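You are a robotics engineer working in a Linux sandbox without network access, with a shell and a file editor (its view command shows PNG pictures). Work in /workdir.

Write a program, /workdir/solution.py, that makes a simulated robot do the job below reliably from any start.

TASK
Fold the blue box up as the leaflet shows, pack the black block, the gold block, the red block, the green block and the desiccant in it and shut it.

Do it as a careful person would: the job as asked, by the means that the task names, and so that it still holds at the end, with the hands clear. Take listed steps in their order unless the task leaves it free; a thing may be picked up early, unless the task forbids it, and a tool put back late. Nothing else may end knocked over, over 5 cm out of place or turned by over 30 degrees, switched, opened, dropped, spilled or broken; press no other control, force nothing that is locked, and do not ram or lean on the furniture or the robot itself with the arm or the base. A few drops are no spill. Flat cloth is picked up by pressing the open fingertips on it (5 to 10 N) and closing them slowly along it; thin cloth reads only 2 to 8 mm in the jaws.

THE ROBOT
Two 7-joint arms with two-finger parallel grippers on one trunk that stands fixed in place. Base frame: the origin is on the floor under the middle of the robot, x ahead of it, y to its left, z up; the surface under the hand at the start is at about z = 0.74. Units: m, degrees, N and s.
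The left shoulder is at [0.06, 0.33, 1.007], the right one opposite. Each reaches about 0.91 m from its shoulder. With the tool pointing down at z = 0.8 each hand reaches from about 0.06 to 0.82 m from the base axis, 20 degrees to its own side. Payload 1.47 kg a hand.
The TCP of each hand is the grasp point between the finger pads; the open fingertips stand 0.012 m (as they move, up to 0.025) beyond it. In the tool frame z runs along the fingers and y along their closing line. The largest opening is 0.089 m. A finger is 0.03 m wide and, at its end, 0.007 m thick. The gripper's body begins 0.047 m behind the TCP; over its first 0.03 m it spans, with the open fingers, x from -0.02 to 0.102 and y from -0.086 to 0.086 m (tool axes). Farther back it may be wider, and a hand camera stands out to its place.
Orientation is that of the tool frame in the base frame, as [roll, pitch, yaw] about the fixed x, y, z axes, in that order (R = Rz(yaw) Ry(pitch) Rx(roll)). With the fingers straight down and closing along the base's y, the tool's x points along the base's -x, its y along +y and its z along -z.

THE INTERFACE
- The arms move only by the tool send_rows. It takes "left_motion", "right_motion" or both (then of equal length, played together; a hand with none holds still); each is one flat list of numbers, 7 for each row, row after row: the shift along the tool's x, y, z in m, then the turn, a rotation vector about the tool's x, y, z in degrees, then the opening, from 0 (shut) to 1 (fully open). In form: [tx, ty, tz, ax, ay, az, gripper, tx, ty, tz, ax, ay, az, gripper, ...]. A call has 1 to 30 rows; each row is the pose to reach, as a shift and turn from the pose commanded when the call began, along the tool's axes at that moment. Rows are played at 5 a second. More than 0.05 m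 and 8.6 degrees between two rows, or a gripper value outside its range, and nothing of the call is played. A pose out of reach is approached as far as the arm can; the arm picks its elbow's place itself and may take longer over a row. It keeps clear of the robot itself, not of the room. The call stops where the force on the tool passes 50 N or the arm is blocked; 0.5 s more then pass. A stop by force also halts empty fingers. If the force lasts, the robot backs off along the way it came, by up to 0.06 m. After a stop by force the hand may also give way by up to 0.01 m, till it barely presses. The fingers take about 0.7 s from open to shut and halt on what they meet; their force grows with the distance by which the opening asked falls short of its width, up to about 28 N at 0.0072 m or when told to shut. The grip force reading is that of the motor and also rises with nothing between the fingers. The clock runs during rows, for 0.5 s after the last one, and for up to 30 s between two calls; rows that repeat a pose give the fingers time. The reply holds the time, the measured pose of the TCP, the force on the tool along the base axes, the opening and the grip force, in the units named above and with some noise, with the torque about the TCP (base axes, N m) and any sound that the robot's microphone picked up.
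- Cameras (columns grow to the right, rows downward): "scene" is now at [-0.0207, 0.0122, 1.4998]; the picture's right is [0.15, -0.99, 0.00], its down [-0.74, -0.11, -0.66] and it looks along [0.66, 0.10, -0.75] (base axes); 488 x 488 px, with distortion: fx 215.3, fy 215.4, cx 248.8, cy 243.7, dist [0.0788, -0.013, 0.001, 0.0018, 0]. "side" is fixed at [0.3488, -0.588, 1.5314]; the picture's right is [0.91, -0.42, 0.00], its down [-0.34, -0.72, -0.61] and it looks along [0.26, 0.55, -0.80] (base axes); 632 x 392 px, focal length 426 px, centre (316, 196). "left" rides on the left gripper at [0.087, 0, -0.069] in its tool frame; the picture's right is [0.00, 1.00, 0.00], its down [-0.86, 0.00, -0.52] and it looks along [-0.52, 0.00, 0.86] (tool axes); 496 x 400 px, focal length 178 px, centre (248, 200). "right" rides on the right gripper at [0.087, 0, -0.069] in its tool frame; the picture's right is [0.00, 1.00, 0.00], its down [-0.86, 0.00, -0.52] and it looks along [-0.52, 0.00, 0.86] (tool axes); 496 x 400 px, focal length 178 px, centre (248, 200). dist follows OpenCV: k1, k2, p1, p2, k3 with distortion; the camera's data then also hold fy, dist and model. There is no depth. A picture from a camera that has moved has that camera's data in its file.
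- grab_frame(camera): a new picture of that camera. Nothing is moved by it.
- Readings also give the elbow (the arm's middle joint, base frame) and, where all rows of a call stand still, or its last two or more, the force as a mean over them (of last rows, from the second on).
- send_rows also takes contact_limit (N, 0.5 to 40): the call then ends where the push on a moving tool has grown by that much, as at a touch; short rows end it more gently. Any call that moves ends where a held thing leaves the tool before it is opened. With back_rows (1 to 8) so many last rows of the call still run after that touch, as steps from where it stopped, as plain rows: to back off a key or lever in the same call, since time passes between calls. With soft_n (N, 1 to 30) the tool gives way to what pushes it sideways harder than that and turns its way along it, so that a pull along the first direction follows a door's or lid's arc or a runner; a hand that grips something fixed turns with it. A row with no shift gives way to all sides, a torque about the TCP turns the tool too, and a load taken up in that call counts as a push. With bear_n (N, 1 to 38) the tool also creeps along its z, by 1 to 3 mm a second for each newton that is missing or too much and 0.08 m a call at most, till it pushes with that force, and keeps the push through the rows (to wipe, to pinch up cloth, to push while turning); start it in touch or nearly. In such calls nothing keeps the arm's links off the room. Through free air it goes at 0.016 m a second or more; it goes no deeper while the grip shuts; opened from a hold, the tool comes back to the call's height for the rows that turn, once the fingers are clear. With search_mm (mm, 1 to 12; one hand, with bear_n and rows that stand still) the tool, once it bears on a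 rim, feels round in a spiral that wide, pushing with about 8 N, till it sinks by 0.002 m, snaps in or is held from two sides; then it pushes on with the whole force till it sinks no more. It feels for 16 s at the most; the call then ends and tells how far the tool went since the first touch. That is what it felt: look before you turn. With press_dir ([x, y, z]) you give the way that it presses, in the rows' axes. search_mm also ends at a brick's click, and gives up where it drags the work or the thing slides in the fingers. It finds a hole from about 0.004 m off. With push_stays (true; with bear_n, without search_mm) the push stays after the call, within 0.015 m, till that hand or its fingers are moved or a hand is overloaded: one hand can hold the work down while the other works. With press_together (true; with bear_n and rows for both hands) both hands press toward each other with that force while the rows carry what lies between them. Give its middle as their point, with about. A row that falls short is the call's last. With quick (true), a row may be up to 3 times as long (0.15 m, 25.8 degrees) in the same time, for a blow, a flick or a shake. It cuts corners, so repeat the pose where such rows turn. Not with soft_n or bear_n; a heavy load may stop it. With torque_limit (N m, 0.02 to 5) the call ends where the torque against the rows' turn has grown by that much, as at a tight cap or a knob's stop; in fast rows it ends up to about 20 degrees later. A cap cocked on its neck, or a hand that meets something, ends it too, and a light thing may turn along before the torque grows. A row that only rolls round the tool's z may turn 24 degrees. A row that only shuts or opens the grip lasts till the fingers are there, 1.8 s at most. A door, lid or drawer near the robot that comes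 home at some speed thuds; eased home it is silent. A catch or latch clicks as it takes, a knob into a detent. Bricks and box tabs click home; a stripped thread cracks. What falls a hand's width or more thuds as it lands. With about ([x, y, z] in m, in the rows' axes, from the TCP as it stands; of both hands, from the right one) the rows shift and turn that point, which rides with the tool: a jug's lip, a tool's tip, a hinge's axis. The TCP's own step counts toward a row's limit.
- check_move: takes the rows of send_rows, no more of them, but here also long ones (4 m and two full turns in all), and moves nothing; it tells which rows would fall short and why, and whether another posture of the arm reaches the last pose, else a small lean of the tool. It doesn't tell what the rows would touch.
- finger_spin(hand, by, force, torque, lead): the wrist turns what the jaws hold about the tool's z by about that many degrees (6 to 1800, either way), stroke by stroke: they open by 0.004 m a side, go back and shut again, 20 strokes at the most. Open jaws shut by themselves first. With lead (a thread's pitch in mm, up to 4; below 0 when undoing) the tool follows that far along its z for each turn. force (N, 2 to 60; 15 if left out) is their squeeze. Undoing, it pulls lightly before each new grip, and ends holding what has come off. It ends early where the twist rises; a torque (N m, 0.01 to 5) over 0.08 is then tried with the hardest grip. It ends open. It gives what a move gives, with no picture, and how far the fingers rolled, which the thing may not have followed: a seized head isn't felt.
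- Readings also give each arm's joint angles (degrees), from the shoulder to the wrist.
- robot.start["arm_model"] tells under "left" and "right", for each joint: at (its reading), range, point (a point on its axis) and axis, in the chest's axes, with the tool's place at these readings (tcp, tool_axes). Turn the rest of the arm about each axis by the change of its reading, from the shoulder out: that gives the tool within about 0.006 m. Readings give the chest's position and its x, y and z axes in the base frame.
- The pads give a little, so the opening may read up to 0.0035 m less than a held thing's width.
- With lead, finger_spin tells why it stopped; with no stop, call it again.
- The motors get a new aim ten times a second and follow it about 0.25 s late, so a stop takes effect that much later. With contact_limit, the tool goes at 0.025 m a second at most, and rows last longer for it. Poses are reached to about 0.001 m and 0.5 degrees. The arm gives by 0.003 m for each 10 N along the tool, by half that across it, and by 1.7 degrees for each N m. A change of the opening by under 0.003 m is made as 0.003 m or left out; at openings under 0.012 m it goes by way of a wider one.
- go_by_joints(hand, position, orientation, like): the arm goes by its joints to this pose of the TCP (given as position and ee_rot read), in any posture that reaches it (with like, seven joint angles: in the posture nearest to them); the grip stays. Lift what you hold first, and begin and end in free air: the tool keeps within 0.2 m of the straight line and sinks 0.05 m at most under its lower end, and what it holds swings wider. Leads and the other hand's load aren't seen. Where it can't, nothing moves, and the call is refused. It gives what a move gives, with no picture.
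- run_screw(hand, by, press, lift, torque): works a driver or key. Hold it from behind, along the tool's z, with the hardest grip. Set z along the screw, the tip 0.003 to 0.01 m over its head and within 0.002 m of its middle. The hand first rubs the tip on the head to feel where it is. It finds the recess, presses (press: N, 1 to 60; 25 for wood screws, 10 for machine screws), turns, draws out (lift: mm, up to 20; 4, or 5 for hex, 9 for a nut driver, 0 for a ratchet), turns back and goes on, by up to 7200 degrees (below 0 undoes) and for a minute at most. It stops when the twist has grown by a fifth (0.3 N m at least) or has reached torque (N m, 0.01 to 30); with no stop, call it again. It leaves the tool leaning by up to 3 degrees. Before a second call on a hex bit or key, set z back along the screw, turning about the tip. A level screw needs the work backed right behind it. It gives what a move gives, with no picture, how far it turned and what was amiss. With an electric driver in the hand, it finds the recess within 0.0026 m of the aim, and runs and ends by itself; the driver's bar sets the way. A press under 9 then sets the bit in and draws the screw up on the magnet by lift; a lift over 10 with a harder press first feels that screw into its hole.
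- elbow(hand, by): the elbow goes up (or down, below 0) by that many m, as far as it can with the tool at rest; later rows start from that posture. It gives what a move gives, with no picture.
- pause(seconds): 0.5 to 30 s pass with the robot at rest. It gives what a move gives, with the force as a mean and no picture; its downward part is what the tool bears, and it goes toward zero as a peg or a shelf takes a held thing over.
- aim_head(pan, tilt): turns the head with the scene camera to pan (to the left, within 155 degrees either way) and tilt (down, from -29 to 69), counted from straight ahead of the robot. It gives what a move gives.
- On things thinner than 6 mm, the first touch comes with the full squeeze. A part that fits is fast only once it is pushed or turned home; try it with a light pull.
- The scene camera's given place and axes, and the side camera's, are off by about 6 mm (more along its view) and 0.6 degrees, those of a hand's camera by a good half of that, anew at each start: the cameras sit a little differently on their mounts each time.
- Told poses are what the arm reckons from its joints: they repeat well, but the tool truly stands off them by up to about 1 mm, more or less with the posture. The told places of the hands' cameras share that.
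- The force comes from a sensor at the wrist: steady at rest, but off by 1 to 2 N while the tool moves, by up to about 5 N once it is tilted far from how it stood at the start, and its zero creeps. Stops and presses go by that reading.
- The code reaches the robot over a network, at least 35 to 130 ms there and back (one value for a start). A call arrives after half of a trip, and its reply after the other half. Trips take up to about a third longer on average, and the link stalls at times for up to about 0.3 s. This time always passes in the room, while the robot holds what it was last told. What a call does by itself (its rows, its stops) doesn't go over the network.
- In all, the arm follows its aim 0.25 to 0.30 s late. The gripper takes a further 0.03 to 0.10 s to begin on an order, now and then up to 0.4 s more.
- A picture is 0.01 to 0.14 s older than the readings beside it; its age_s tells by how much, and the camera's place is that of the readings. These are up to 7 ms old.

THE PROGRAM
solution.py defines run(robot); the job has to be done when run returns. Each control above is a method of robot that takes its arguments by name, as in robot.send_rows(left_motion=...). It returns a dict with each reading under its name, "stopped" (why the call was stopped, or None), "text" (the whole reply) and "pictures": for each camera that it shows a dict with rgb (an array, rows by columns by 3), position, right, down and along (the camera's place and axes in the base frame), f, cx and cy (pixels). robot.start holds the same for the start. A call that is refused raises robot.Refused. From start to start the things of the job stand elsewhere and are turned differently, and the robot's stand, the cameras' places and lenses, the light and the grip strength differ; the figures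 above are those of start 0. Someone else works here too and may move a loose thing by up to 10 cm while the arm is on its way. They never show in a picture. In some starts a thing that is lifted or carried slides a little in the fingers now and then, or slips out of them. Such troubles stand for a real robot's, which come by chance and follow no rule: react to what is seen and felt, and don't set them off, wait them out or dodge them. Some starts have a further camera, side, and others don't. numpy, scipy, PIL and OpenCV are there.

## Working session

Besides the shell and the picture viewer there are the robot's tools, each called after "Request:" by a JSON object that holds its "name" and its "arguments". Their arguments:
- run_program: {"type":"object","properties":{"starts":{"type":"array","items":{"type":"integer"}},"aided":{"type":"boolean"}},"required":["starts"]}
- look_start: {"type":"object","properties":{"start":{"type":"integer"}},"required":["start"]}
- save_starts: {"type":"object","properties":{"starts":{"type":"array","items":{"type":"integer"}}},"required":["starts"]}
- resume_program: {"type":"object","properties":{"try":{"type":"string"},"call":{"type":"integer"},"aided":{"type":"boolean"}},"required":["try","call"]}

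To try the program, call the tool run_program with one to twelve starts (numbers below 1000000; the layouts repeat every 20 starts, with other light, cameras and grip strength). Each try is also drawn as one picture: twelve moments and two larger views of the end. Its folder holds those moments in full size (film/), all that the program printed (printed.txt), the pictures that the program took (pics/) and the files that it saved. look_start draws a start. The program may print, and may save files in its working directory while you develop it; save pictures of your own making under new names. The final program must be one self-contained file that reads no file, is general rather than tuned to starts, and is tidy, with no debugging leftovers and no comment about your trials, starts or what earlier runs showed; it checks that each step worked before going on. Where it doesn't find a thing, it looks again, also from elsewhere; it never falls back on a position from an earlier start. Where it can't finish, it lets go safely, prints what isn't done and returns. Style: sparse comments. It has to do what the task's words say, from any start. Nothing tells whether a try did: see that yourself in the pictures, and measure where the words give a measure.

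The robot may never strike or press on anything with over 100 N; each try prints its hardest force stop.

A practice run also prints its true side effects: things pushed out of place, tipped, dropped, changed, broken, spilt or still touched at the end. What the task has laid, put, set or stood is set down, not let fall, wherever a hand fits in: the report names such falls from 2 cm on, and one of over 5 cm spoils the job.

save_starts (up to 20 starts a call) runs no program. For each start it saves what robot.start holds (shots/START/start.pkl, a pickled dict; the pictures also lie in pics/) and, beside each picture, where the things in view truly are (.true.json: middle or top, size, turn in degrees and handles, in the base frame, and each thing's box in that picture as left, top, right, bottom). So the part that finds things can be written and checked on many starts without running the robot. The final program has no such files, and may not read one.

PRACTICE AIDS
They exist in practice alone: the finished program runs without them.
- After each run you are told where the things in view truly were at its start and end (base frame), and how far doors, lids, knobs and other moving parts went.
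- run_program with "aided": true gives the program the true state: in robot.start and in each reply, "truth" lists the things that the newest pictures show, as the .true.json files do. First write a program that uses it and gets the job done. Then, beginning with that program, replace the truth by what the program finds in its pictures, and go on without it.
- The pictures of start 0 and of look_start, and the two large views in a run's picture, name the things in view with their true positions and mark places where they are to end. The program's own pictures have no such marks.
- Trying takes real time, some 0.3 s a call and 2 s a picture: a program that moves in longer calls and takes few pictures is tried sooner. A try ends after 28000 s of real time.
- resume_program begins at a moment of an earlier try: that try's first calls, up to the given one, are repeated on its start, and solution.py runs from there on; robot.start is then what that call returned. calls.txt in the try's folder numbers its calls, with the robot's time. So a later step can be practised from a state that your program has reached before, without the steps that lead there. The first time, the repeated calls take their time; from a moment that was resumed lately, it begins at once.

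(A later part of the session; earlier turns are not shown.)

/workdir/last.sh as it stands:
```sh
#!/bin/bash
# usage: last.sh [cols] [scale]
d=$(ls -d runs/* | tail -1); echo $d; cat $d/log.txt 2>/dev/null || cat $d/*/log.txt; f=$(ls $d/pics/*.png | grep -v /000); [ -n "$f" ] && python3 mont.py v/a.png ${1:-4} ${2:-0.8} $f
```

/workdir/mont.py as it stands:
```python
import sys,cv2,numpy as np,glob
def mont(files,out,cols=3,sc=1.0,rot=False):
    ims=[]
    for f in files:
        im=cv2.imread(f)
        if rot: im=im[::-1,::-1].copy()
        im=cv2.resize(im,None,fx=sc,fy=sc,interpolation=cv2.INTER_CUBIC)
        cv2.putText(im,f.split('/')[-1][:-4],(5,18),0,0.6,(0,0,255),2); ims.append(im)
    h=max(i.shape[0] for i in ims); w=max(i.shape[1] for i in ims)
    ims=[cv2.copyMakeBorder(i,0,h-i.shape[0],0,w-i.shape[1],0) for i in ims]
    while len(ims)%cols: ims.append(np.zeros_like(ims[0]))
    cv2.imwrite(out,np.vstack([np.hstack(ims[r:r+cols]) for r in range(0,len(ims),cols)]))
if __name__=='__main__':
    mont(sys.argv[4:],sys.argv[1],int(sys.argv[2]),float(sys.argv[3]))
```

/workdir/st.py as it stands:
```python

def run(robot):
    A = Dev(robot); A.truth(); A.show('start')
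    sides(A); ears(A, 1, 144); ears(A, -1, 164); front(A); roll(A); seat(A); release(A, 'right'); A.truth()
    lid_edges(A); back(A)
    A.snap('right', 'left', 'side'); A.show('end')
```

Request:
{"name": "run_program", "arguments": {"starts": [12], "aided": true}}

```text
start 12: the program ran to its end; ended at 499 s after 304 calls; force stops 0; side effects: sb box is still touched; picture: runs/038_start12/film.png
truly, at the start (base frame, m): blue box middle [0.525, 0.058, 0.741], turned 175.0 degrees; black block middle [0.732, 0.325, 0.758], turned 167.0 degrees; blue box inside top [0.525, 0.057, 0.743], turned 175.0 degrees; gold block middle [0.73, 0.235, 0.758], turned -101.0 degrees; red block middle [0.747, 0.068, 0.758], turned -102.0 degrees; green block middle [0.732, -0.123, 0.758], turned 12.0 degrees; desiccant middle [0.752, -0.053, 0.754], turned -65.0 degrees; blue box right lid wing middle [0.41, -0.153, 0.741], turned to 0.0 degrees (shut 90.0, open 0.0); blue box lid middle [0.506, -0.158, 0.741], turned to 0.0 degrees (shut 90.0, open 0.0); blue box right back ear middle [0.409, -0.043, 0.741], turned to 0.0 degrees (shut 90.0, open 0.0); blue box back wall middle [0.515, -0.053, 0.741], turned to -0.0 degrees (shut 90.0, open 0.0); blue box lid flap middle [0.497, -0.259, 0.741], turned to 0.0 degrees (shut 90.0, open 0.0); blue box left lid wing middle [0.601, -0.17, 0.741], turned to 0.0 degrees (shut 90.0, open 0.0); blue box right front ear middle [0.429, 0.18, 0.741], turned to -0.0 degrees (shut 90.0, open 0.0); blue box left back ear middle [0.621, -0.061, 0.741], turned to 0.0 degrees (shut 90.0, open 0.0); blue box right side middle [0.419, 0.068, 0.741], turned to 0.0 degrees (shut 90.0, open 0.0)
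truly, at the end (base frame, m): blue box middle [0.537, 0.054, 0.741], turned 174.0 degrees; black block middle [0.732, 0.325, 0.758], turned 167.0 degrees; blue box inside top [0.537, 0.052, 0.743], turned 174.0 degrees; gold block middle [0.73, 0.235, 0.758], turned -101.0 degrees; red block middle [0.747, 0.068, 0.758], turned -102.0 degrees; green block middle [0.732, -0.123, 0.758], turned 12.0 degrees; desiccant middle [0.752, -0.053, 0.754], turned -65.0 degrees; blue box inner wall middle [0.546, 0.133, 0.766], turned to 85.4 degrees (shut 90.0, open 0.0); blue box right side middle [0.456, 0.063, 0.766], turned to 89.6 degrees (shut 90.0, open 0.0); blue box front wall middle [0.547, 0.14, 0.766], turned to 89.4 degrees (shut 90.0, open 0.0); blue box wall top middle [0.547, 0.137, 0.79], turned to 93.8 degrees (shut 90.0, open 0.0); blue box right front ear middle [0.495, 0.143, 0.766], turned to 89.6 degrees (shut 90.0, open 0.0); blue box left side middle [0.618, 0.045, 0.766], turned to 89.7 degrees (shut 90.0, open 0.0); blue box lid flap middle [0.505, -0.232, 0.799], turned to 100.5 degrees (shut 90.0, open 0.0); blue box left front ear middle [0.599, 0.131, 0.766], turned to 89.6 degrees (shut 90.0, open 0.0); blue box right back ear middle [0.474, -0.022, 0.766], turned to 91.7 degrees (shut 90.0, open 0.0)
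truly, parts that move: blue box right lid wing turns from 90 (shut) to 0 (open) degrees: 0 at the start, -0.1 to 152.7 on the way, 88.4 at the end; blue box lid turns from 90 (shut) to 0 (open) degrees: 0 at the start, -3.9 to 11.6 on the way, -1.7 at the end; blue box right back ear turns from 90 (shut) to 0 (open) degrees: 0 at the start, -39 to 161.3 on the way, 91.7 at the end; blue box back wall turns from 90 (shut) to 0 (open) degrees: -0 at the start, -0.2 to 0.2 on the way, -0 at the end; blue box lid flap turns from 90 (shut) to 0 (open) degrees: 0 at the start, 0 to 172 on the way, 100.5 at the end; blue box left lid wing turns from 90 (shut) to 0 (open) degrees: 0 at the start, 0 to 143.2 on the way, 82.4 at the end; blue box right front ear turns from 90 (shut) to 0 (open) degrees: -0 at the start, -39.1 to 145 on the way, 89.6 at the end; blue box left back ear turns from 90 (shut) to 0 (open) degrees: 0 at the start, -41 to 162.3 on the way, 92.4 at the end
```

```bash
cd /workdir && ./last.sh 4 0.75 | grep -v -E "floor|edge|done" | cut -c1-200
```

```text
runs/038_start12
  0.0 start    l[-132 153 276] F[0.0 0.0 0.0] w89 r[-61 -176 224] F[0.0 0.0 0.0] w89  | [0.0 0.0 1.0] 0  
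 15.9 press    l[114 -0.6 131] F[-0.0 0.2 0.2] w44 r[-37 2.2 4.0] F[-3.4 -0.7 29]  | [1.8 2.2 1.0] 0  
  lift 6:17,1.7[5.5] 11:13,3.1[10.8] 21:13,4.4[20.5] 27:12,4.2[25.8]
  lift 17:15,2.6[18.1] 25:14,4.4[25.7] 34:12,3.7[35.0] 41:11,4.4[43.3] 50:10,4.0[52.1]
 42.0 over     l[37 -0.9 33] F[4.9 -1.0 5.5] w32 Fbe=-4 Ffe=-4 Fs=137 | [-2.1 0.8 1.0] 0  
 52.9 back     l[76 -0.2 39] F[-0.4 -0.4 0.2] w31 Fbe=-18 Ffe=-18 Fs=88 | [-1.1 0.9 1.0] 1  
 70.5 press    l[29 22 4.8] F[4.1 -0.7 28] r[-114 -4.8 130] F[0.0 -0.5 -0.2] w44 Fbe=-18 Ffe=-18 Fs=88 | [-1.0 -0.1 1.0] 0  
  lift 0:15,-6.2[-0.0] 3:13,1.2[3.2] 9:15,2.8[8.9] 18:14,4.8[16.6] 26:16,4.9[24.8]
  lift 6:15,-1.7[6.6] 14:14,1.7[14.0] 20:16,3.1[20.6] 29:16,5.1[28.5] 40:14,5.1[39.5] 53:9,4.0[54.5]
100.1 over     r[-36 -3.4 31] F[-4.8 -2.1 6.9] w32 Ffe=-18 Fs=88 Nbe=-7 Nfe=-7 Ns=138 | [0.9 1.1 1.0] 0  
109.8 back     r[-77 -4.8 40] F[0.1 0.0 -0.1] w31 Ffe=-18 Fs=88 Nbe=-17 Nfe=-17 Ns=87 | [0.9 1.1 1.0] 0  
129.6 press    l[-110 151 130] F[-0.1 0.2 -0.3] r[-9.6 -30 3.7] F[2.9 3.2 11.4] Fbe=-18 Fs=88 Nbe=-17 Nfe=-17 Ns=87 | [0.0 0.0 1.0] 0  
139.5 over     l[-46 65 12.4] F[0.2 0.4 0.0] Fbe=-18 Fs=88 Nbe=-17 Nfe=145 Ns=85 | [1.1 -1.9 1.0] -1  
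142.1 free     l[-51 109 73] F[-0.4 -0.0 -0.3] Fbe=-18 Fs=88 Nbe=-17 Nfe=82 Ns=84 | [1.1 -1.9 1.0] -1  
152.6 over     l[45 64 12.1] F[-0.7 0.6 0.2] Ffe=134 Fs=87 Nbe=-17 Nfe=82 Ns=84 | [1.1 -1.9 1.0] -1  
155.2 free     l[50 109 72] F[-0.1 0.2 0.2] Ffe=76 Fs=85 Nbe=-17 Nfe=82 Ns=84 | [1.1 -1.9 1.0] -1  
167.6 press    l[-9.3 30 4.5] F[-1.3 0.7 14.5] r[-111 -150 131] F[-0.1 0.2 0.3] Ffe=76 Fs=85 Nbe=-17 Nfe=82 Ns=84 | [0.0 0.0 1.0] 0  
177.4 over     r[-55 -52 12.3] F[0.2 -0.1 0.5] Ffe=76 Fs=85 Nbe=161 Nfe=82 Ns=83 | [0.0 0.0 1.0] 0  
180.2 free     r[-46 -99 73] F[-0.4 -0.0 0.3] Ffe=76 Fs=85 Nbe=92 Nfe=82 Ns=83 | [0.0 0.0 1.0] 0  
190.5 over     r[55 -52 12.0] F[-0.7 -0.3 0.3] Fbe=162 Ffe=76 Fs=83 Nbe=92 Nfe=82 Ns=83 | [0.0 0.0 1.0] 0  
193.3 free     r[46 -99 72] F[-0.3 0.4 -0.2] Fbe=93 Ffe=76 Fs=83 Nbe=92 Nfe=82 Ns=83 | [0.0 0.0 1.0] 0  
  lift -0:8,-1.8 7:9,0.9 17:10,1.8 26:10,3.1 35:10,3.6 45:7,3.7
  lift 19:10,1.6 29:11,2.5 37:11,2.7 47:8,3.6 54:6,3.4
233.0 erect [0.1 123 38] [-0.5 4.6 0.9] w31.5 10 65 15 83 - 82 76
234.8 grip [-0.0 137 31] [-0.7 3.3 1.5] w3.3 1 80 9 83 - 82 76
241.5 up [-0.1 88 79] [-3.2 3.9 6.2] w3.3 87 12 -8 82 - 89 89
246.2 free [-0.5 121 119] [0.1 0.4 -0.4] w62.1 46 36 0 82 80 82 -
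248.2 behind [-0.7 161 66] [0.0 0.0 0.0] w0.0 46 36 0 82 80 82 -
251.4 a120 [-0.2 82 87] [0.2 1.0 1.0] w0.0 70 52 3 82 - 86 84
252.6 a135 [0.1 80 78] [-0.0 0.3 1.7] w20.7 74 59 4 82 - 87 86
253.8 a150 [0.2 81 65] [0.6 -0.0 1.9] w46.8 77 67 7 82 - 87 87
255.0 a165 [0.1 73 56] [0.1 0.9 3.3] w47.1 82 72 9 83 - 92 94
256.3 a180 [0.0 68 45] [0.2 -0.6 3.7] w50.7 88 77 11 86 - 99 100
257.5 a195 [0.2 66 39] [0.5 -0.5 3.0] w46.8 90 89 12 90 - 96 92
258.7 a210 [0.3 68 34] [-0.7 1.0 4.6] w42.0 88 98 16 90 - 90 90
   !! 260.6 ['stopped in row 3 (left hand): the held thing left the tool; the commanded pose is now the measured one']
261.4 a225 [0.7 71 28] [-1.1 0.6 4.0] w36.3 89 97 32 90 - 90 90
263.7 down [0.0 72 5.4] [0.5 2.9 -0.2] w40.5 88 96 43 90 - 90 90
266.1 pinch [0.2 85 6.9] [-0.8 2.0 1.9] w9.3 90 71 109 90 - 90 90
267.8 open [-0.0 83 7.7] [0.2 0.1 -0.1] w36.0 90 78 100 90 - 90 90
   !! 270.4 ['heard: click, click']
270.4 z50 [0.6 80 53] [-2.7 0.6 7.2] w0.0 90 84 95 90 -
271.4 z46 [0.5 79 53] [-5.2 0.8 12.8] w0.0 90 84 95 90 -
272.4 z42 [0.5 79 52] [-8.0 1.1 18.7] w0.0 90 93 86 90 -
273.4 z38 [0.9 79 51] [-11.5 2.3 26] w0.0 90 94 85 90 -
274.5 free [-0.2 79 78] [-0.1 -0.7 0.4] w0.0 89 94 85 90 -
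293.9 press    l[31 -205 4.9] F[7.8 -3.4 25] r[-97 -230 142] F[-0.2 0.2 -0.5] w44 Fbe=93 Fs=90 Nbe=92 Ns=90 | [0.0 0.0 2.0] 0  
  lift -1:16,-10.1[-0.1] 2:13,1.0[3.5] 10:13,3.7[11.2] 17:15,4.8[17.5] 26:16,4.5[27.1]
  lift 5:19,-4.9[6.6] 11:14,1.3[13.0] 19:16,2.8[21.3] 28:15,4.6[30.7] 40:16,4.8[42.6] 53:8,4.1[57.3]
322.9 over     r[-33 -230 21] F[-3.2 -0.1 3.1] w32 Fbe=92 Fs=90 Nbe=92 Nw=152 | [-1.0 -0.1 2.0] 0  
329.4 back     r[-69 -230 33] F[-0.1 -0.0 0.0] w31 Fbe=92 Fs=90 Nbe=92 Ns=90 Nw=88 | [-1.0 -0.1 2.0] 0  
351.1 press    l[-38 -196 9.1] F[-1.3 -0.4 28] r[102 -231 130] F[0.4 -0.6 -0.1] w44 Fbe=92 Nbe=92 Ns=90 Nw=88 | [1.1 -0.9 2.0] 1  
  lift 4:11,1.2[3.4] 11:12,3.4[10.0] 18:11,5.4[16.4] 27:13,5.7[24.2]
  lift 16:10,2.6[14.8] 24:12,5.0[21.9] 31:13,6.2[27.9] 39:12,6.5[35.2] 47:11,6.1[43.1] 52:9,5.7[48.1]
378.6 over     r[32 -229 23] F[1.6 0.5 4.5] w31 Fbe=92 Fw=142 Nbe=92 Ns=90 Nw=88 | [4.2 -2.7 2.0] -3  
385.0 back     r[67 -230 33] F[-0.0 0.1 0.2] w31 Fbe=92 Fw=82 Nbe=92 Ns=90 Nw=88 | [4.2 -2.7 2.0] -3  
405.1 press    l[3.2 -183 4.2] F[-6.1 7.3 33] r[-0.4 -324 131] F[-0.2 0.2 0.1] w44 Fbe=92 Fw=82 Nbe=92 Ns=90 Nw=88 | [3.5 -3.6 2.0] 0  
  lift 1:14,-2.2[0.1] 7:14,1.8[6.7] 15:14,3.5[14.9] 25:15,3.2[24.1]
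  lift 8:17,0.6[8.2] 17:15,2.1[17.4] 25:16,2.9[25.7] 34:14,3.4[35.6] 47:7,2.8[52.6] 54:4,2.7[63.1]
432.4 over     r[0.2 -249 11.1] F[0.1 -0.6 4.3] w32 Fbe=92 Fw=82 Nbe=92 Ns=90 Nw=88 flap=172 | [0.0 0.0 2.0] 0  
438.9 back     r[0.0 -290 34] F[-0.1 0.2 0.0] w32 Fbe=92 Fw=82 Nbe=92 Nw=88 flap=100 | [0.0 0.0 2.0] 0  
460.8 grip [0.3 -296 20] [0.3 -0.4 2.5] w3.3 - -0 97 - - - -
462.0 a15 [-0.3 -284 73] [0.7 1.1 -1.1] w2.7 - 7 95 - - - -
463.2 a30 [-0.6 -259 121] [0.1 1.6 -2.1] w3.3 - 12 94 - - - -
464.4 a45 [-0.6 -221 163] [-0.6 1.3 -2.9] w3.3 - 11 94 - - - -
469.2 back [0.4 -275 94] [3.0 -0.9 0.0] w3.3 - 2 97 - - - -
471.0 open [0.4 -276 94] [-0.1 -0.2 0.1] w36.0 - - 97 - - 92 -
472.8 free [0.2 -275 143] [-0.1 -0.3 0.2] w36.0 - - - - - 92 92
480.8 r20 [-1.0 -286 49] [-0.3 -0.0 0.5] w0.0 - -2 123 - - - -
482.2 r30 [-0.2 -271 83] [-0.2 1.0 0.0] w0.0 - - 106 - - 92 -
483.7 r40 [-0.1 -250 114] [0.2 1.0 0.1] w0.0 - - 100 - - 92 -
485.1 r50 [-0.2 -224 140] [0.3 1.0 -0.3] w0.0 - - 100 - - 92 -
486.6 r60 [-0.3 -194 161] [-0.0 1.2 -0.2] w0.0 - - - - - 92 92
488.2 r70 [-0.6 -161 177] [-0.3 1.0 0.1] w0.0 - - - - - 92 92
489.6 r80 [-0.4 -125 187] [-0.2 1.0 -0.1] w0.0 - - - - - 92 92
491.1 r90 [-0.1 -88 190] [-0.2 1.1 0.3] w0.0 - - - - - 92 92
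492.5 r100 [-0.3 -51 188] [-0.1 0.8 -0.1] w0.0 - - - - - 92 92
498.9 rest [0.2 -238 127] [-0.2 1.1 -0.1] w0.0 - - 100 - - 92 -
498.9 end      l[-7.3 0.4 4.3] F[-2.1 1.0 21] r[0.2 -238 127] F[-0.2 1.1 -0.1] FW=89 Ffe=90 Fs=90 IW=85 Nbe=92 Nfe=90 Ns=90 WT=94 flap=100 | [2.0 0.2 1.0] 1  
```

```bash
cd /workdir; ls; cat mk.sh last.sh; cat core.py
```

```text
__pycache__
core.py
dev.py
kin.py
last.sh
lay.py
lib0.py
mk.sh
mont.py
pics
rect.py
runs
shots
solution.py
st.py
start0
steps.py
v
#!/bin/bash
cd /workdir; cat core.py dev.py steps.py st.py > solution.py; python3 -m py_compile solution.py && echo built
#!/bin/bash
# usage: last.sh [cols] [scale]
d=$(ls -d runs/* | tail -1); echo $d; cat $d/log.txt 2>/dev/null || cat $d/*/log.txt; f=$(ls $d/pics/*.png | grep -v /000); [ -n "$f" ] && python3 mont.py v/a.png ${1:-4} ${2:-0.8} $f
import re
import numpy as np
import cv2
from scipy.spatial.transform import Rotation as Rot

HANDS = ('left', 'right')
OTHER = {'left': 'right', 'right': 'left'}
X, Y, Z = np.eye(3)
STROKE = 88.8


class Failed(Exception):
    pass


def vec(*a):
    return np.array(a, float)


def cos(a):
    return np.cos(np.radians(a))


def sin(a):
    return np.sin(np.radians(a))


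def wrap(a, period=360.):
    return (a + period / 2) % period - period / 2


def turn(axis, deg):
    return Rot.from_rotvec(np.radians(deg) * np.asarray(axis, float)).as_matrix()


def tool(cam, lean=0., toward=0.):
    """Fingers down, camera at azimuth cam, wrist leaning toward an azimuth."""
    return turn(vec(-sin(toward), cos(toward), 0), lean) @ turn(Z, cam) @ np.diag([1., -1, -1])


def tip_length(g):
    """How far the fingertips stand beyond the TCP at an opening."""
    return np.sqrt(52.5 ** 2 - (44.4 * g - 9.7) ** 2) - 27.4


def pad(point, R, g, side):
    """Way point that puts the end of the pad on the given side at a point."""
    y = R[:, 1] * np.sign(R[:, 1] @ side)
    return np.asarray(point, float) - y * g * STROKE / 2, R, g


class Arms:
    """Moves the fingertips through way points (tip, axes, opening), in mm in a movable frame."""

    def __init__(self, robot):
        self.robot, self.last = robot, robot.start
        self.origin, self.axes = np.zeros(3), np.eye(3)
        self.aim = {h: self.measured(h) for h in HANDS}
        self.grip = {h: min(1., self.width(h) / STROKE) for h in HANDS}
        self.zero = {h: np.zeros(3) for h in HANDS}

    def take(self, reply):
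        self.last = reply

    def measured(self, h):
        return (1000 * np.array(self.last[h + '_position']),
                Rot.from_euler('xyz', self.last[h + '_ee_rot'], degrees=True).as_matrix())

    def width(self, h):
        return 1000 * self.last[h + '_width']

    def force(self, h):
        return self.axes.T @ (np.array(self.last[h + '_ft_force']) - self.zero[h])

    def tare(self, h):
        """In free air: take the pose as read for the pose commanded, and zero the force."""
        self.aim[h] = self.measured(h)
        self.zero[h] = np.array(self.last[h + '_ft_force'])

    def local(self, p, R, g):
        return self.axes.T @ (p + R[:, 2] * tip_length(g) - self.origin), self.axes.T @ R, g

    def way(self, h, measured=False):
        return self.local(*self.measured(h) if measured else self.aim[h], self.grip[h])

    def tip(self, h):
        return self.way(h, True)[0]

    def poses(self, ways, step, twist):
        paths = {}
        for h, points in ways.items():
            path = [self.way(h)]
            for w in [points] if isinstance(points, tuple) else points:
                w = tuple(w) + (None,) * (3 - len(w))
                w = [old if new is None else new for new, old in zip(w, path[-1])]
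                path.append((np.asarray(w[0], float), w[1], w[2]))
            paths[h] = path
        count = max(map(len, paths.values()))
        out = {h: [] for h in paths}
        for i in range(1, count):
            legs = {h: (p[min(i - 1, len(p) - 1)], p[min(i, len(p) - 1)]) for h, p in paths.items()}
            spin = {h: Rot.from_matrix(a[1].T @ b[1]).as_rotvec() for h, (a, b) in legs.items()}
            n = max(max(np.linalg.norm(b[0] - a[0]) / step, np.degrees(np.linalg.norm(spin[h])) / twist,
                        abs(b[2] - a[2]) / 0.25) for h, (a, b) in legs.items())
            if n < 1e-3 and 1 < count - 1 and (i < count - 1 or out[next(iter(out))]):
                continue
            n = max(1, int(np.ceil(n - 1e-6)))
            for h, (a, b) in legs.items():
                for t in np.arange(1, n + 1) / n:
                    R = a[1] @ Rot.from_rotvec(spin[h] * t).as_matrix()
                    g = a[2] + (b[2] - a[2]) * t
                    p = a[0] + (b[0] - a[0]) * t - R[:, 2] * tip_length(g)
                    out[h].append((self.origin + self.axes @ p, self.axes @ R, g))
        return out

    def rows(self, h, poses):
        p0, R0 = self.aim[h]
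        return [float(x) for p, R, g in poses for x in
                (*R0.T @ (p - p0) / 1000, *Rot.from_matrix(R0.T @ R).as_rotvec(degrees=True), np.clip(g, 0, 1))]

    def go(self, step=35., twist=8., rest=0, carrying=False, **args):
        """True if the whole way was played."""
        poses = self.poses({h: args.pop(h) for h in HANDS if h in args}, step, twist)
        poses = {h: p + p[-1:] * rest for h, p in poses.items()}
        done, count = 0, max(map(len, poses.values()))
        while done < count:
            part = {h: p[done:done + 24] for h, p in poses.items()}
            self.take(self.robot.send_rows(**{h + '_motion': self.rows(h, p) for h, p in part.items()}, **args))
            stop = self.last['stopped']
            row = re.search(r'row (\d+)', stop or '')
            played = min(int(row.group(1)) if row else 24, 24, count - done)
            for h, p in part.items():
                self.aim[h] = self.measured(h) if stop else p[-1][:2]
                self.grip[h] = p[played - 1][2]
            if stop and (carrying or 'held thing' not in stop):
                return False
            done += played
            if stop and done == count:
                return self.go(step, twist, 0, True, **{h: self.local(*p[-1]) for h, p in poses.items()}, **args)
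        return True

    def swing(self, h, R):
        """Orientations on the way to R that turn the camera round by the front, as the wrist allows."""
        ends = []
        for Q in (self.way(h)[1], R):
            tilt = Rot.align_vectors([-Q[:, 2]], [Z])[0]
            x = (self.axes @ tilt.inv().as_matrix() @ Q)[:, 0]
            middle = -25 if h == 'left' else 25
            cam = middle + wrap(np.degrees(np.arctan2(x[1], x[0])) - middle)
            ends.append(np.append(tilt.as_rotvec(), cam))
        return [Rot.from_rotvec(e[:3]).as_matrix() @ self.axes.T @ tool(e[3]) for e in np.linspace(*ends, 5)[1:]]

    def travel(self, height=130., **goals):
        """Takes hands up, over and to a point above their goals, keeping them apart while they turn."""
        now = {h: self.way(h) for h in HANDS}
        goals = {h: goals.get(h, now[h]) for h in HANDS}
        middle = sum(g[0][1] for g in goals.values()) / 2
        ways = {}
        for h, side in zip(HANDS, (1, -1)):
            (a, _, grip), (b, R, g) = now[h], goals[h]
            a, b = (vec(*p[:2], max(p[2], height)) for p in (a, b))
            c, d = (vec(p[0], middle + side * max(side * (p[1] - middle), 140), p[2]) for p in (a, b))
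            ways[h] = [(a,), (c,)] + [(c + (d - c) * (i + 1) / 4, Q, g) for i, Q in enumerate(self.swing(h, R))] + [(b,)]
        done = self.go(**ways, step=45, twist=8.4, rest=1)
        for h in HANDS:
            self.tare(h)
        return done

    def lower(self, h, way, **args):
        """Goes to a way point, slowly over the last stretch."""
        p = self.way(h)[0]
        gap = np.linalg.norm(way[0] - p)
        near = [(way[0] + (p - way[0]) * d / gap,) + tuple(way[1:]) for d in (36, 16, 6) if d < gap]
        return self.go(**{h: near + [way]}, rest=1, **args)

    def shift(self, h, by, g=None, **args):
        return self.go(**{h: (self.way(h)[0] + by, None, g)}, **args)

    def wait(self, seconds=0.5):
        self.take(self.robot.pause(seconds=seconds))

    def press(self, h, point, R, force=25., bias=(0, 0, 0)):
        """Bears down on the card at a point with shut fingers, with no sideways drag but bias."""
        low = 15 * abs(R[2, 0]) + 5 * abs(R[2, 1])
        point = np.asarray(point, float) + Z * low
        self.lower(h, (point + Z * 8, R, 0.))
        self.tare(h)
        self.go(**{h: (point - Z * 2, R, 0.)}, step=5, rest=1)
        for goal in (0.6 * force,) + (force,) * 5:
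            f = self.force(h) + np.asarray(bias) * goal / force
            more = goal - f[2]
            drag = f * (1 + max(more, 0) / max(f[2], 8.))
            if goal == force and abs(more) < 2.5 and np.hypot(*f[:2]) < 2.5:
                break
            self.shift(h, vec(*np.clip(0.7 * drag[:2], -8, 8), -np.clip(more / 2.2, -5, 5)), rest=1)
```

```bash
cd /workdir; cat dev.py; cat steps.py; cat st.py
```

```text
import pickle
_log = open('log.txt', 'w'); _rec = open('rec.pkl', 'wb')
def print(*a): _log.write(' '.join(str(x) for x in a)+'\n'); _log.flush()
def fm(a): return '['+' '.join('%.0f' % x if abs(x) >= 20 else '%.1f' % x for x in a)+']'

class Dev(Arms):
    def __init__(s, robot):
        s.T = {}; super().__init__(robot); s.note(robot.start)
    def note(s, o):
        for t in o.get('truth') or []: s.T[t['name'].replace('blue box ', '')] = dict(t, t=s.last['time'])
    def take(s, o):
        s.last = o; s.note(o)
        pickle.dump({k: v for k, v in o.items() if k not in ('pictures',)} | {'frame': (s.origin, s.axes)}, _rec); _rec.flush()
        odd = [l[:260] for l in o['text'].split('\n') if not l.startswith(('time', 'left_', 'right_', 'chest', 'head', 'left joints', 'right joints', 'stops so far')) and 'as much as was asked' not in l]
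        if odd: print('   !!', o['time'], odd)
    def truth(s):
        b = s.T['blue box']; s.origin = np.array([b['centre'][0], b['centre'][1], 0.74])*1000
        s.axes = turn(Z, b['yaw']-180)
    def ang(s, n): return s.T[n]['now']
    def show(s, tag, hands=HANDS):
        t = '%5.1f %-8s' % (s.last['time'], tag)
        for h in hands:
            t += ' %s%s F%s' % (h[0], fm(s.tip(h)), fm(s.force(h))) + (' w%.0f' % s.width(h) if s.width(h) > .5 else '')
        ab = lambda n: n.replace('right ', 'N').replace('left ', 'F').replace('front ear', 'fe').replace('back ear', 'be').replace('side', 's').replace('front wall', 'FW').replace('wall top', 'WT').replace('inner wall', 'IW').replace('back wall', 'BW').replace('lid wing', 'w').replace('lid flap', 'flap')
        A = {ab(n): v['now'] for n, v in s.T.items() if 'now' in v and v['t'] == s.last['time']}
        b = s.T.get('blue box')
        print(t, ' '.join('%s=%.0f' % a for a in sorted(A.items()) if abs(a[1]) > 1.5), '|', fm(s.axes.T@(np.array(b['centre'])*1000-s.origin)), '%.0f' % wrap(b['yaw']-180-np.degrees(np.arctan2(s.axes[1, 0], s.axes[0, 0]))), 't%s' % b['tilt'] if b.get('tilt') else '', '' if b['t'] == s.last['time'] else '(old)')
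    def snap(s, *cams):
        for c in cams: s.note(s.robot.grab_frame(camera=c))

def release(A, h, up=90):
    A.go(**{h: (A.tip(h) + Z * 2,)}, step=4)
    A.shift(h, Z * up)


class Flap:
    """A panel that lies flat beyond a crease, worked by the pad of one hand's outer finger."""

    def __init__(self, A, h, hinge, out, length, R):
        self.A, self.h, self.hinge, self.out, self.length, self.R = A, h, np.array(hinge, float), out, length, R

    g = 0.5

    def at(self, r, z, g=0.5, lean=0., side=1):
        R = turn(np.cross(Z, self.out), lean) @ self.R
        return pad(self.hinge + self.out * r + Z * z, R, g, self.out * side)

    def go(self, way, **args):
        return self.A.go(**{self.h: way}, **args)

    def where(self, measured=True):
        tip, R, g = self.A.way(self.h, measured)
        p = 2 * tip - pad(tip, R, g, self.out)[0] - self.hinge
        return vec(p @ self.out, p[2])

    def force(self):
        f = self.A.force(self.h)
        return vec(f @ self.out, f[2])

    def feel_floor(self):
        r = self.length + 7
        self.go(self.at(r, 70)); self.A.lower(self.h, self.at(r, 6))
        self.A.tare(self.h)
        for self.floor in (0.5, -1, -2.5, -4):
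            self.go(self.at(r, self.floor), step=3, rest=1)
            if self.force()[1] > 1.5:
                break
        self.floor += self.force()[1] / 3
        print('  floor', '%.1f' % self.floor, fm(self.where()), fm(self.force()))

    def lift(self, rest, push, to, follow=0.3):
        """Pushes against the panel's edge and carries it up by friction; gives the angle reached."""
        L = self.length
        r, z = L * cos(rest), self.floor + (1.5 if rest else -0.5)
        self.depth = max(0., L * sin(rest) - 2)
        self.go([self.at(L + 7, self.where()[1]), self.at(L + 7, z + 1), self.at(r + 2, z)], step=8)
        self.go(self.at(r - 0.85 * push, z), step=3)
        print('  edge', fm(self.where()), fm(self.force()))
        if not rest:
            self.hinge += self.out * np.clip(self.where()[0] - L, -4, 4)
        best, out, up = 0., [], vec(0, self.depth - self.floor)
        for _ in range(12):
            p, aim = self.where() + up, self.where(False) + up
            angle = np.degrees(np.arctan2(p[1], p[0]))
            along = vec(cos(angle), sin(angle))
            axial = self.force() @ along
            out.append('%.0f:%.0f,%.1f' % (angle, axial, self.force() @ vec(sin(angle), -cos(angle))))
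            out[-1] += str([self.A.T[k]['now'] for k in getattr(self, 'names', ())] or '')
            if np.linalg.norm(self.force()) < 1:
                break
            best = angle
            if angle > to - 2:
                break
            goal = push * (np.interp(angle, (25, 50), (1, 0.55)) if rest else 1)
            aim = aim - along * np.clip(0.7 * (goal - axial), -3, 3)
            rise = min(10., to + 1 - angle) * vec(1, 2, 3) / 3
            self.go([self.at(*turn(Z, a)[:2, :2] @ aim - up, 0.5, -follow * max(0, angle + a - 15)) for a in rise], step=8)
        print('  lift', *out)
        return best

    def erect(self, push, first=26, to=52):
        self.feel_floor()
        most = self.lift(0, push, first)
        for _ in range(3):
            self.A.wait(1)
            most = max(most, self.lift(max(3., 0.5 * (most - 9)), push, to))
            if most > to - 2:
                break
        L = self.length
        self.go([self.at(L * cos(a) + 1.5 * sin(a) - np.interp(a, (55, 85), (5, 2)), L * sin(a) - self.depth - 3, np.interp(a, (55, 75), (.5, .35)),
                         np.interp(a, (55, 85), (-10, -4))) for a in range(58, 89, 6)], step=6)

    def overfold(self, over, force=0, look=lambda t: None):
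        r = self.length - 9
        def poke(a):
            return self.at(r * cos(a) + 1.5 * sin(a), 1.5 + r * sin(a) - 1.5 * cos(a), 0.35, np.interp(a, (95, 150), (-4, 5)))
        look('85')
        self.go([poke(a) for a in np.linspace(95, over, 8)], step=8, rest=1); look('over')
        for _ in range(6):
            more = force - np.linalg.norm(self.force())
            if more < 0.7:
                break
            self.A.shift(self.h, -(self.out * 0.4 + Z) * min(5, more), rest=1); look('more')
        self.A.wait(4)
        self.go([poke(a) for a in np.linspace(over, 75, 6)], step=12, rest=1); look('back')


def sides(A):
    A.go(left=((120, 150, 150), tool(180), 1), right=((-100, -150, 150), tool(180), 0))
    crease(A, 'left side', 'left', tool(-90, 8, 0), (-40, 0), tool(90, 25, 190), (81.5, 0), X, 48, 148, 14)
    crease(A, 'right side', 'right', tool(90, 8, 180), (30, 20), tool(0, 30, 80), (-81.5, -5), -X, 48, 148, 14)


def sweep(hinge, flat, inward, R, angle, radius, z):
    """Where shut fingers touch the outer face of a panel that is turned by an angle from flat toward inward."""
    d = flat * cos(angle) + inward * sin(angle)
    m = flat * sin(angle) - inward * cos(angle)
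    reach = 15 * abs(m @ R[:, 0]) + 6.7 * abs(m @ R[:, 1]) + max(0., 20 * m @ R[:, 2])
    return np.linalg.solve([d, m, Z], [radius + d @ hinge, 1.5 + reach + m @ hinge, z]), R, 0.


def ears(A, end, over, side=86):
    worker, holder = ('left', 'right') if end > 0 else ('right', 'left')
    A.travel(**{worker: ((-110, end * 150, 0), tool(0), 0), holder: ((-10, -end * 30, 0), tool(0, 25, -90 * end), 0)})
    A.press(holder, (-10, -end * 30, 3), tool(0, 25, -90 * end), 15); A.show('press'); A.truth()
    for s in (-1, 1):
        hinge = vec(s * 81.5, 84.5 if end > 0 else -83.5, 1.5)
        inward = vec(-s * sin(side), 0, cos(side))
        at = lambda a: sweep(hinge, Y * end, inward, tool(0, np.interp(a, (45, 100), (0, 10)), 90 + 90 * s), a, 38, 12)
        p, R, _ = at(-26)
        A.go(**{worker: (p + Z * 60, R, 0)}); A.lower(worker, at(-26))
        A.go(**{worker: [at(a) for a in np.linspace(-12, over, 14)]}, step=14, rest=15); A.show('over', [worker])
        A.go(**{worker: [at(a) for a in np.linspace(over, over / 2, 6)]}, step=14)
        A.shift(worker, Z * 60); A.show('free', [worker])
    release(A, holder); A.truth()


def front(A):
    sh = logger(A, 'left', 'front wall', 'wall top', 'inner wall', 'right side', 'left side', 'right front ear', 'left front ear')
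    A.travel(left=((0, 175, 0), tool(0, 8, 90), .5), right=((-10, -30, 0), tool(0, 25, -90), 0))
    A.press('right', (-10, -30, 3), tool(0, 25, -90), 28, bias=Y * 3); A.truth()
    F = Flap(A, 'left', (0, 136, 0), Y, 54.5, tool(0, 8, 90))
    F.erect(9, 44); sh('erect')
    F.R = tool(0)
    F.go([F.at(1.5, 36, .3), F.at(1.5, 30, .3), F.at(1.5, 30, 0)], step=8, rest=2); sh('grip')
    F.hinge -= Y * 49.5
    F.go([F.at(49.5 * cos(a) + 1.5, 25 + 49.5 * sin(a), 0) for a in range(15, 91, 5)], step=6, rest=10); sh('up')
    F.go([F.at(49.5 * cos(a) + 1.5, 25 + 49.5 * sin(a), 0) for a in (80, 70, 60)], step=8)
    A.shift('left', vec(0, 0, 0), .7); A.shift('left', vec(0, 10, 50)); sh('free')


def logger(A, h, *names):
    def sh(t):
        print('%5.1f' % A.last['time'], t, fm(A.tip(h)), fm(A.force(h)), 'w%.1f' % A.width(h), *['%.0f' % A.T[k]['now'] if k in A.T and A.T[k]['t'] == A.last['time'] else '-' for k in names])
    return sh


def roll(A):
    sh = logger(A, 'left', 'front wall', 'wall top', 'inner wall', 'right side', 'left side', 'right front ear', 'left front ear')
    A.truth()
    F = Flap(A, 'left', (0, 0, 0), Y, 0, tool(0))
    A.go(left=[F.at(162, 120, 0, 25), F.at(162, 65, 0, 25)], rest=1); A.tare('left'); sh('behind')
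    def pose(a):
        wall = np.interp(a, (120, 165, 185), (72, 82, 89))
        top = vec(86.5 + 49.5 * cos(wall), 1.5 + 49.5 * sin(wall))
        bend = wall + np.interp(a, (120, 165, 225), (45, 70, 85))
        r, z = top + 7 * vec(cos(bend), sin(bend)) + 37 * vec(cos(a), sin(a)) + 1.5 * vec(sin(a), -cos(a))
        lean = np.interp(a, (180, 225), (25, 0))
        face = 88.5 + 45 * cos(wall) + np.interp(a, (135, 165), (8, 0))
        return F.at(r, z, np.interp(a, (120, 150), (0, 1)) * (face - r) / cos(lean) / STROKE, lean, -1)
    F.go([F.at(136, 72, 0, 25), F.at(112, 85, 0, 25), pose(105), pose(120)], step=8); sh('a120')
    for a in range(135, 226, 15):
        F.go([pose(a - 10), pose(a - 5), pose(a)], step=6); sh('a%d' % a)
        if A.force('left')[2] > 25: return
    F.go([F.at(50, 7, 38.5 / STROKE, 0, -1)], step=5, rest=1); sh('down')
    F.go([F.at(88 if w else 83.3, 7, w / STROKE, 0, 1) for w in (28, 20, 14, 0)], step=3, rest=3); sh('pinch')
    A.go(left=(vec(0, 83, 8), None, .4), rest=2); sh('open')


def seat(A):
    sh = logger(A, 'left', 'front wall', 'wall top', 'inner wall', 'right side', 'left side')
    A.go(left=[(vec(0, 83, 70), tool(0), .4), (vec(0, 80, 60), tool(0), 0)], rest=1); A.tare('left')
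    for z in range(50, 34, -4):
        A.go(left=(vec(0, 80, z),), rest=1); sh('z%d' % z)
        if A.force('left')[2] > 22: break
    A.shift('left', Z * 40); sh('free')


def crease(A, name, hand, R, spot, Rh, hinge, out, length, over, force=0):
    holder = OTHER[hand]
    hinge = vec(*hinge, 0)
    A.travel(**{holder: (vec(*spot, 0), Rh, 0), hand: (hinge + out * (length - 16), R, .5)})
    A.press(holder, (*spot, 3), Rh, 30, bias=out * 3); A.show('press'); A.truth()
    F = Flap(A, hand, hinge, out, length, R); F.names = [name]
    F.erect(14); F.overfold(over, force, lambda t: t in ('over', 'back') and A.show(t, [hand])); A.shift(hand, Z * 70)
    release(A, holder); A.show('done'); A.truth()


def lid_edges(A):
    crease(A, 'right lid wing', 'right', tool(90, 8, 180), (30, -205), tool(0, 30, 80), (-77.5, -230), -X, 41, 155)
    crease(A, 'left lid wing', 'right', tool(-90, 8, 0), (-40, -195), tool(-90, 28, 135), (77.5, -230), X, 41, 155)
    crease(A, 'lid flap', 'right', tool(0, 8, -90), (0, -178), tool(0, 30, 90), (0, -298.5), -Y, 41.5, 175)


def lid_point(wall, lid, along, out=0.):
    """A point of the lid, so far from its hinge and so far out of its middle plane."""
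    a = wall + lid
    return vec(0, -86.5 - 49 * cos(wall) - along * cos(a) - out * sin(a), 1.5 + 49 * sin(wall) + along * sin(a) - out * cos(a))


def back(A):
    sh = logger(A, 'right', 'back wall', 'lid', 'lid flap', 'right lid wing', 'left lid wing', 'right back ear', 'left back ear')
    A.travel(left=((-10, 0, 0), tool(0, 25, 90), 0), right=((0, -296, 0), tool(0, 7, 90), .4))
    A.press('left', (-10, 0, 3), tool(0, 25, 90), 20); A.truth()
    hold = lambda a, g=0.: (lid_point(a, 0, 161, -18), tool(0, 7 + a, 90), g)
    A.lower('right', hold(0, .4)); A.go(right=hold(0), rest=3); sh('grip')
    for a in (15, 30, 45):
        A.go(right=[hold(a - 10), hold(a - 5), hold(a)]); sh('a%d' % a)
    A.wait(3)
    A.go(right=[hold(a) for a in (37, 29, 21)]); sh('back')
    A.go(right=hold(21, .4), rest=2); sh('open')
    A.shift('right', Z * 50); sh('free')
    R = tool(90, 40, -90)
    def ramp(a):
        return lid_point(a, 0, 163, 1.5) + R[:, 2] * 18 - R[:, 0] * 15, R, 0.
    p = ramp(12)[0]
    A.go(right=[(p + vec(0, -30, 130), tool(45, 17, -90), 0), (p + vec(0, -30, 130), R, 0)])
    A.go(right=(p + vec(0, -30, 20), R, 0)); A.lower('right', (p, R, 0)); A.tare('right')
    for a in range(20, 101, 10):
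        A.go(right=[ramp(a - 5), ramp(a)], step=15); sh('r%d' % a)
    A.wait(3)
    A.go(right=[ramp(a) for a in range(95, 44, -10)]); sh('rest')


def shut(A):
    sh = logger(A, 'right', 'back wall', 'lid', 'lid flap', 'right lid wing', 'left lid wing', 'right back ear', 'left back ear', 'right side', 'left side')
    def push(a):
        wall = min(a, 91)
        R = tool(90, np.interp(a, (100, 150), (40, 0)), -90)
        return lid_point(wall, a - wall, 140, 1.5) - R[:, 0] * 15, R, 0.
    A.go(right=[push(45)]); sh('start')
    for a in list(range(60, 151, 15)) + list(range(155, 186, 5)):
        A.go(right=[push(a - 7.5), push(a)] if a < 151 else push(a), step=15); sh('a%d' % a)
        if a in (150, 165): A.snap('left', 'side')
        if np.linalg.norm(A.force('right')) > 15: break
    A.wait(4); sh('held'); A.snap('left', 'side')
    A.shift('right', Z * 60); sh('free'); A.wait(3); sh('later')

def run(robot):
    A = Dev(robot); A.truth(); A.show('start')
    sides(A); ears(A, 1, 144); ears(A, -1, 164); front(A); roll(A); seat(A); release(A, 'right'); A.truth()
    lid_edges(A); back(A)
    A.snap('right', 'left', 'side'); A.show('end')
```

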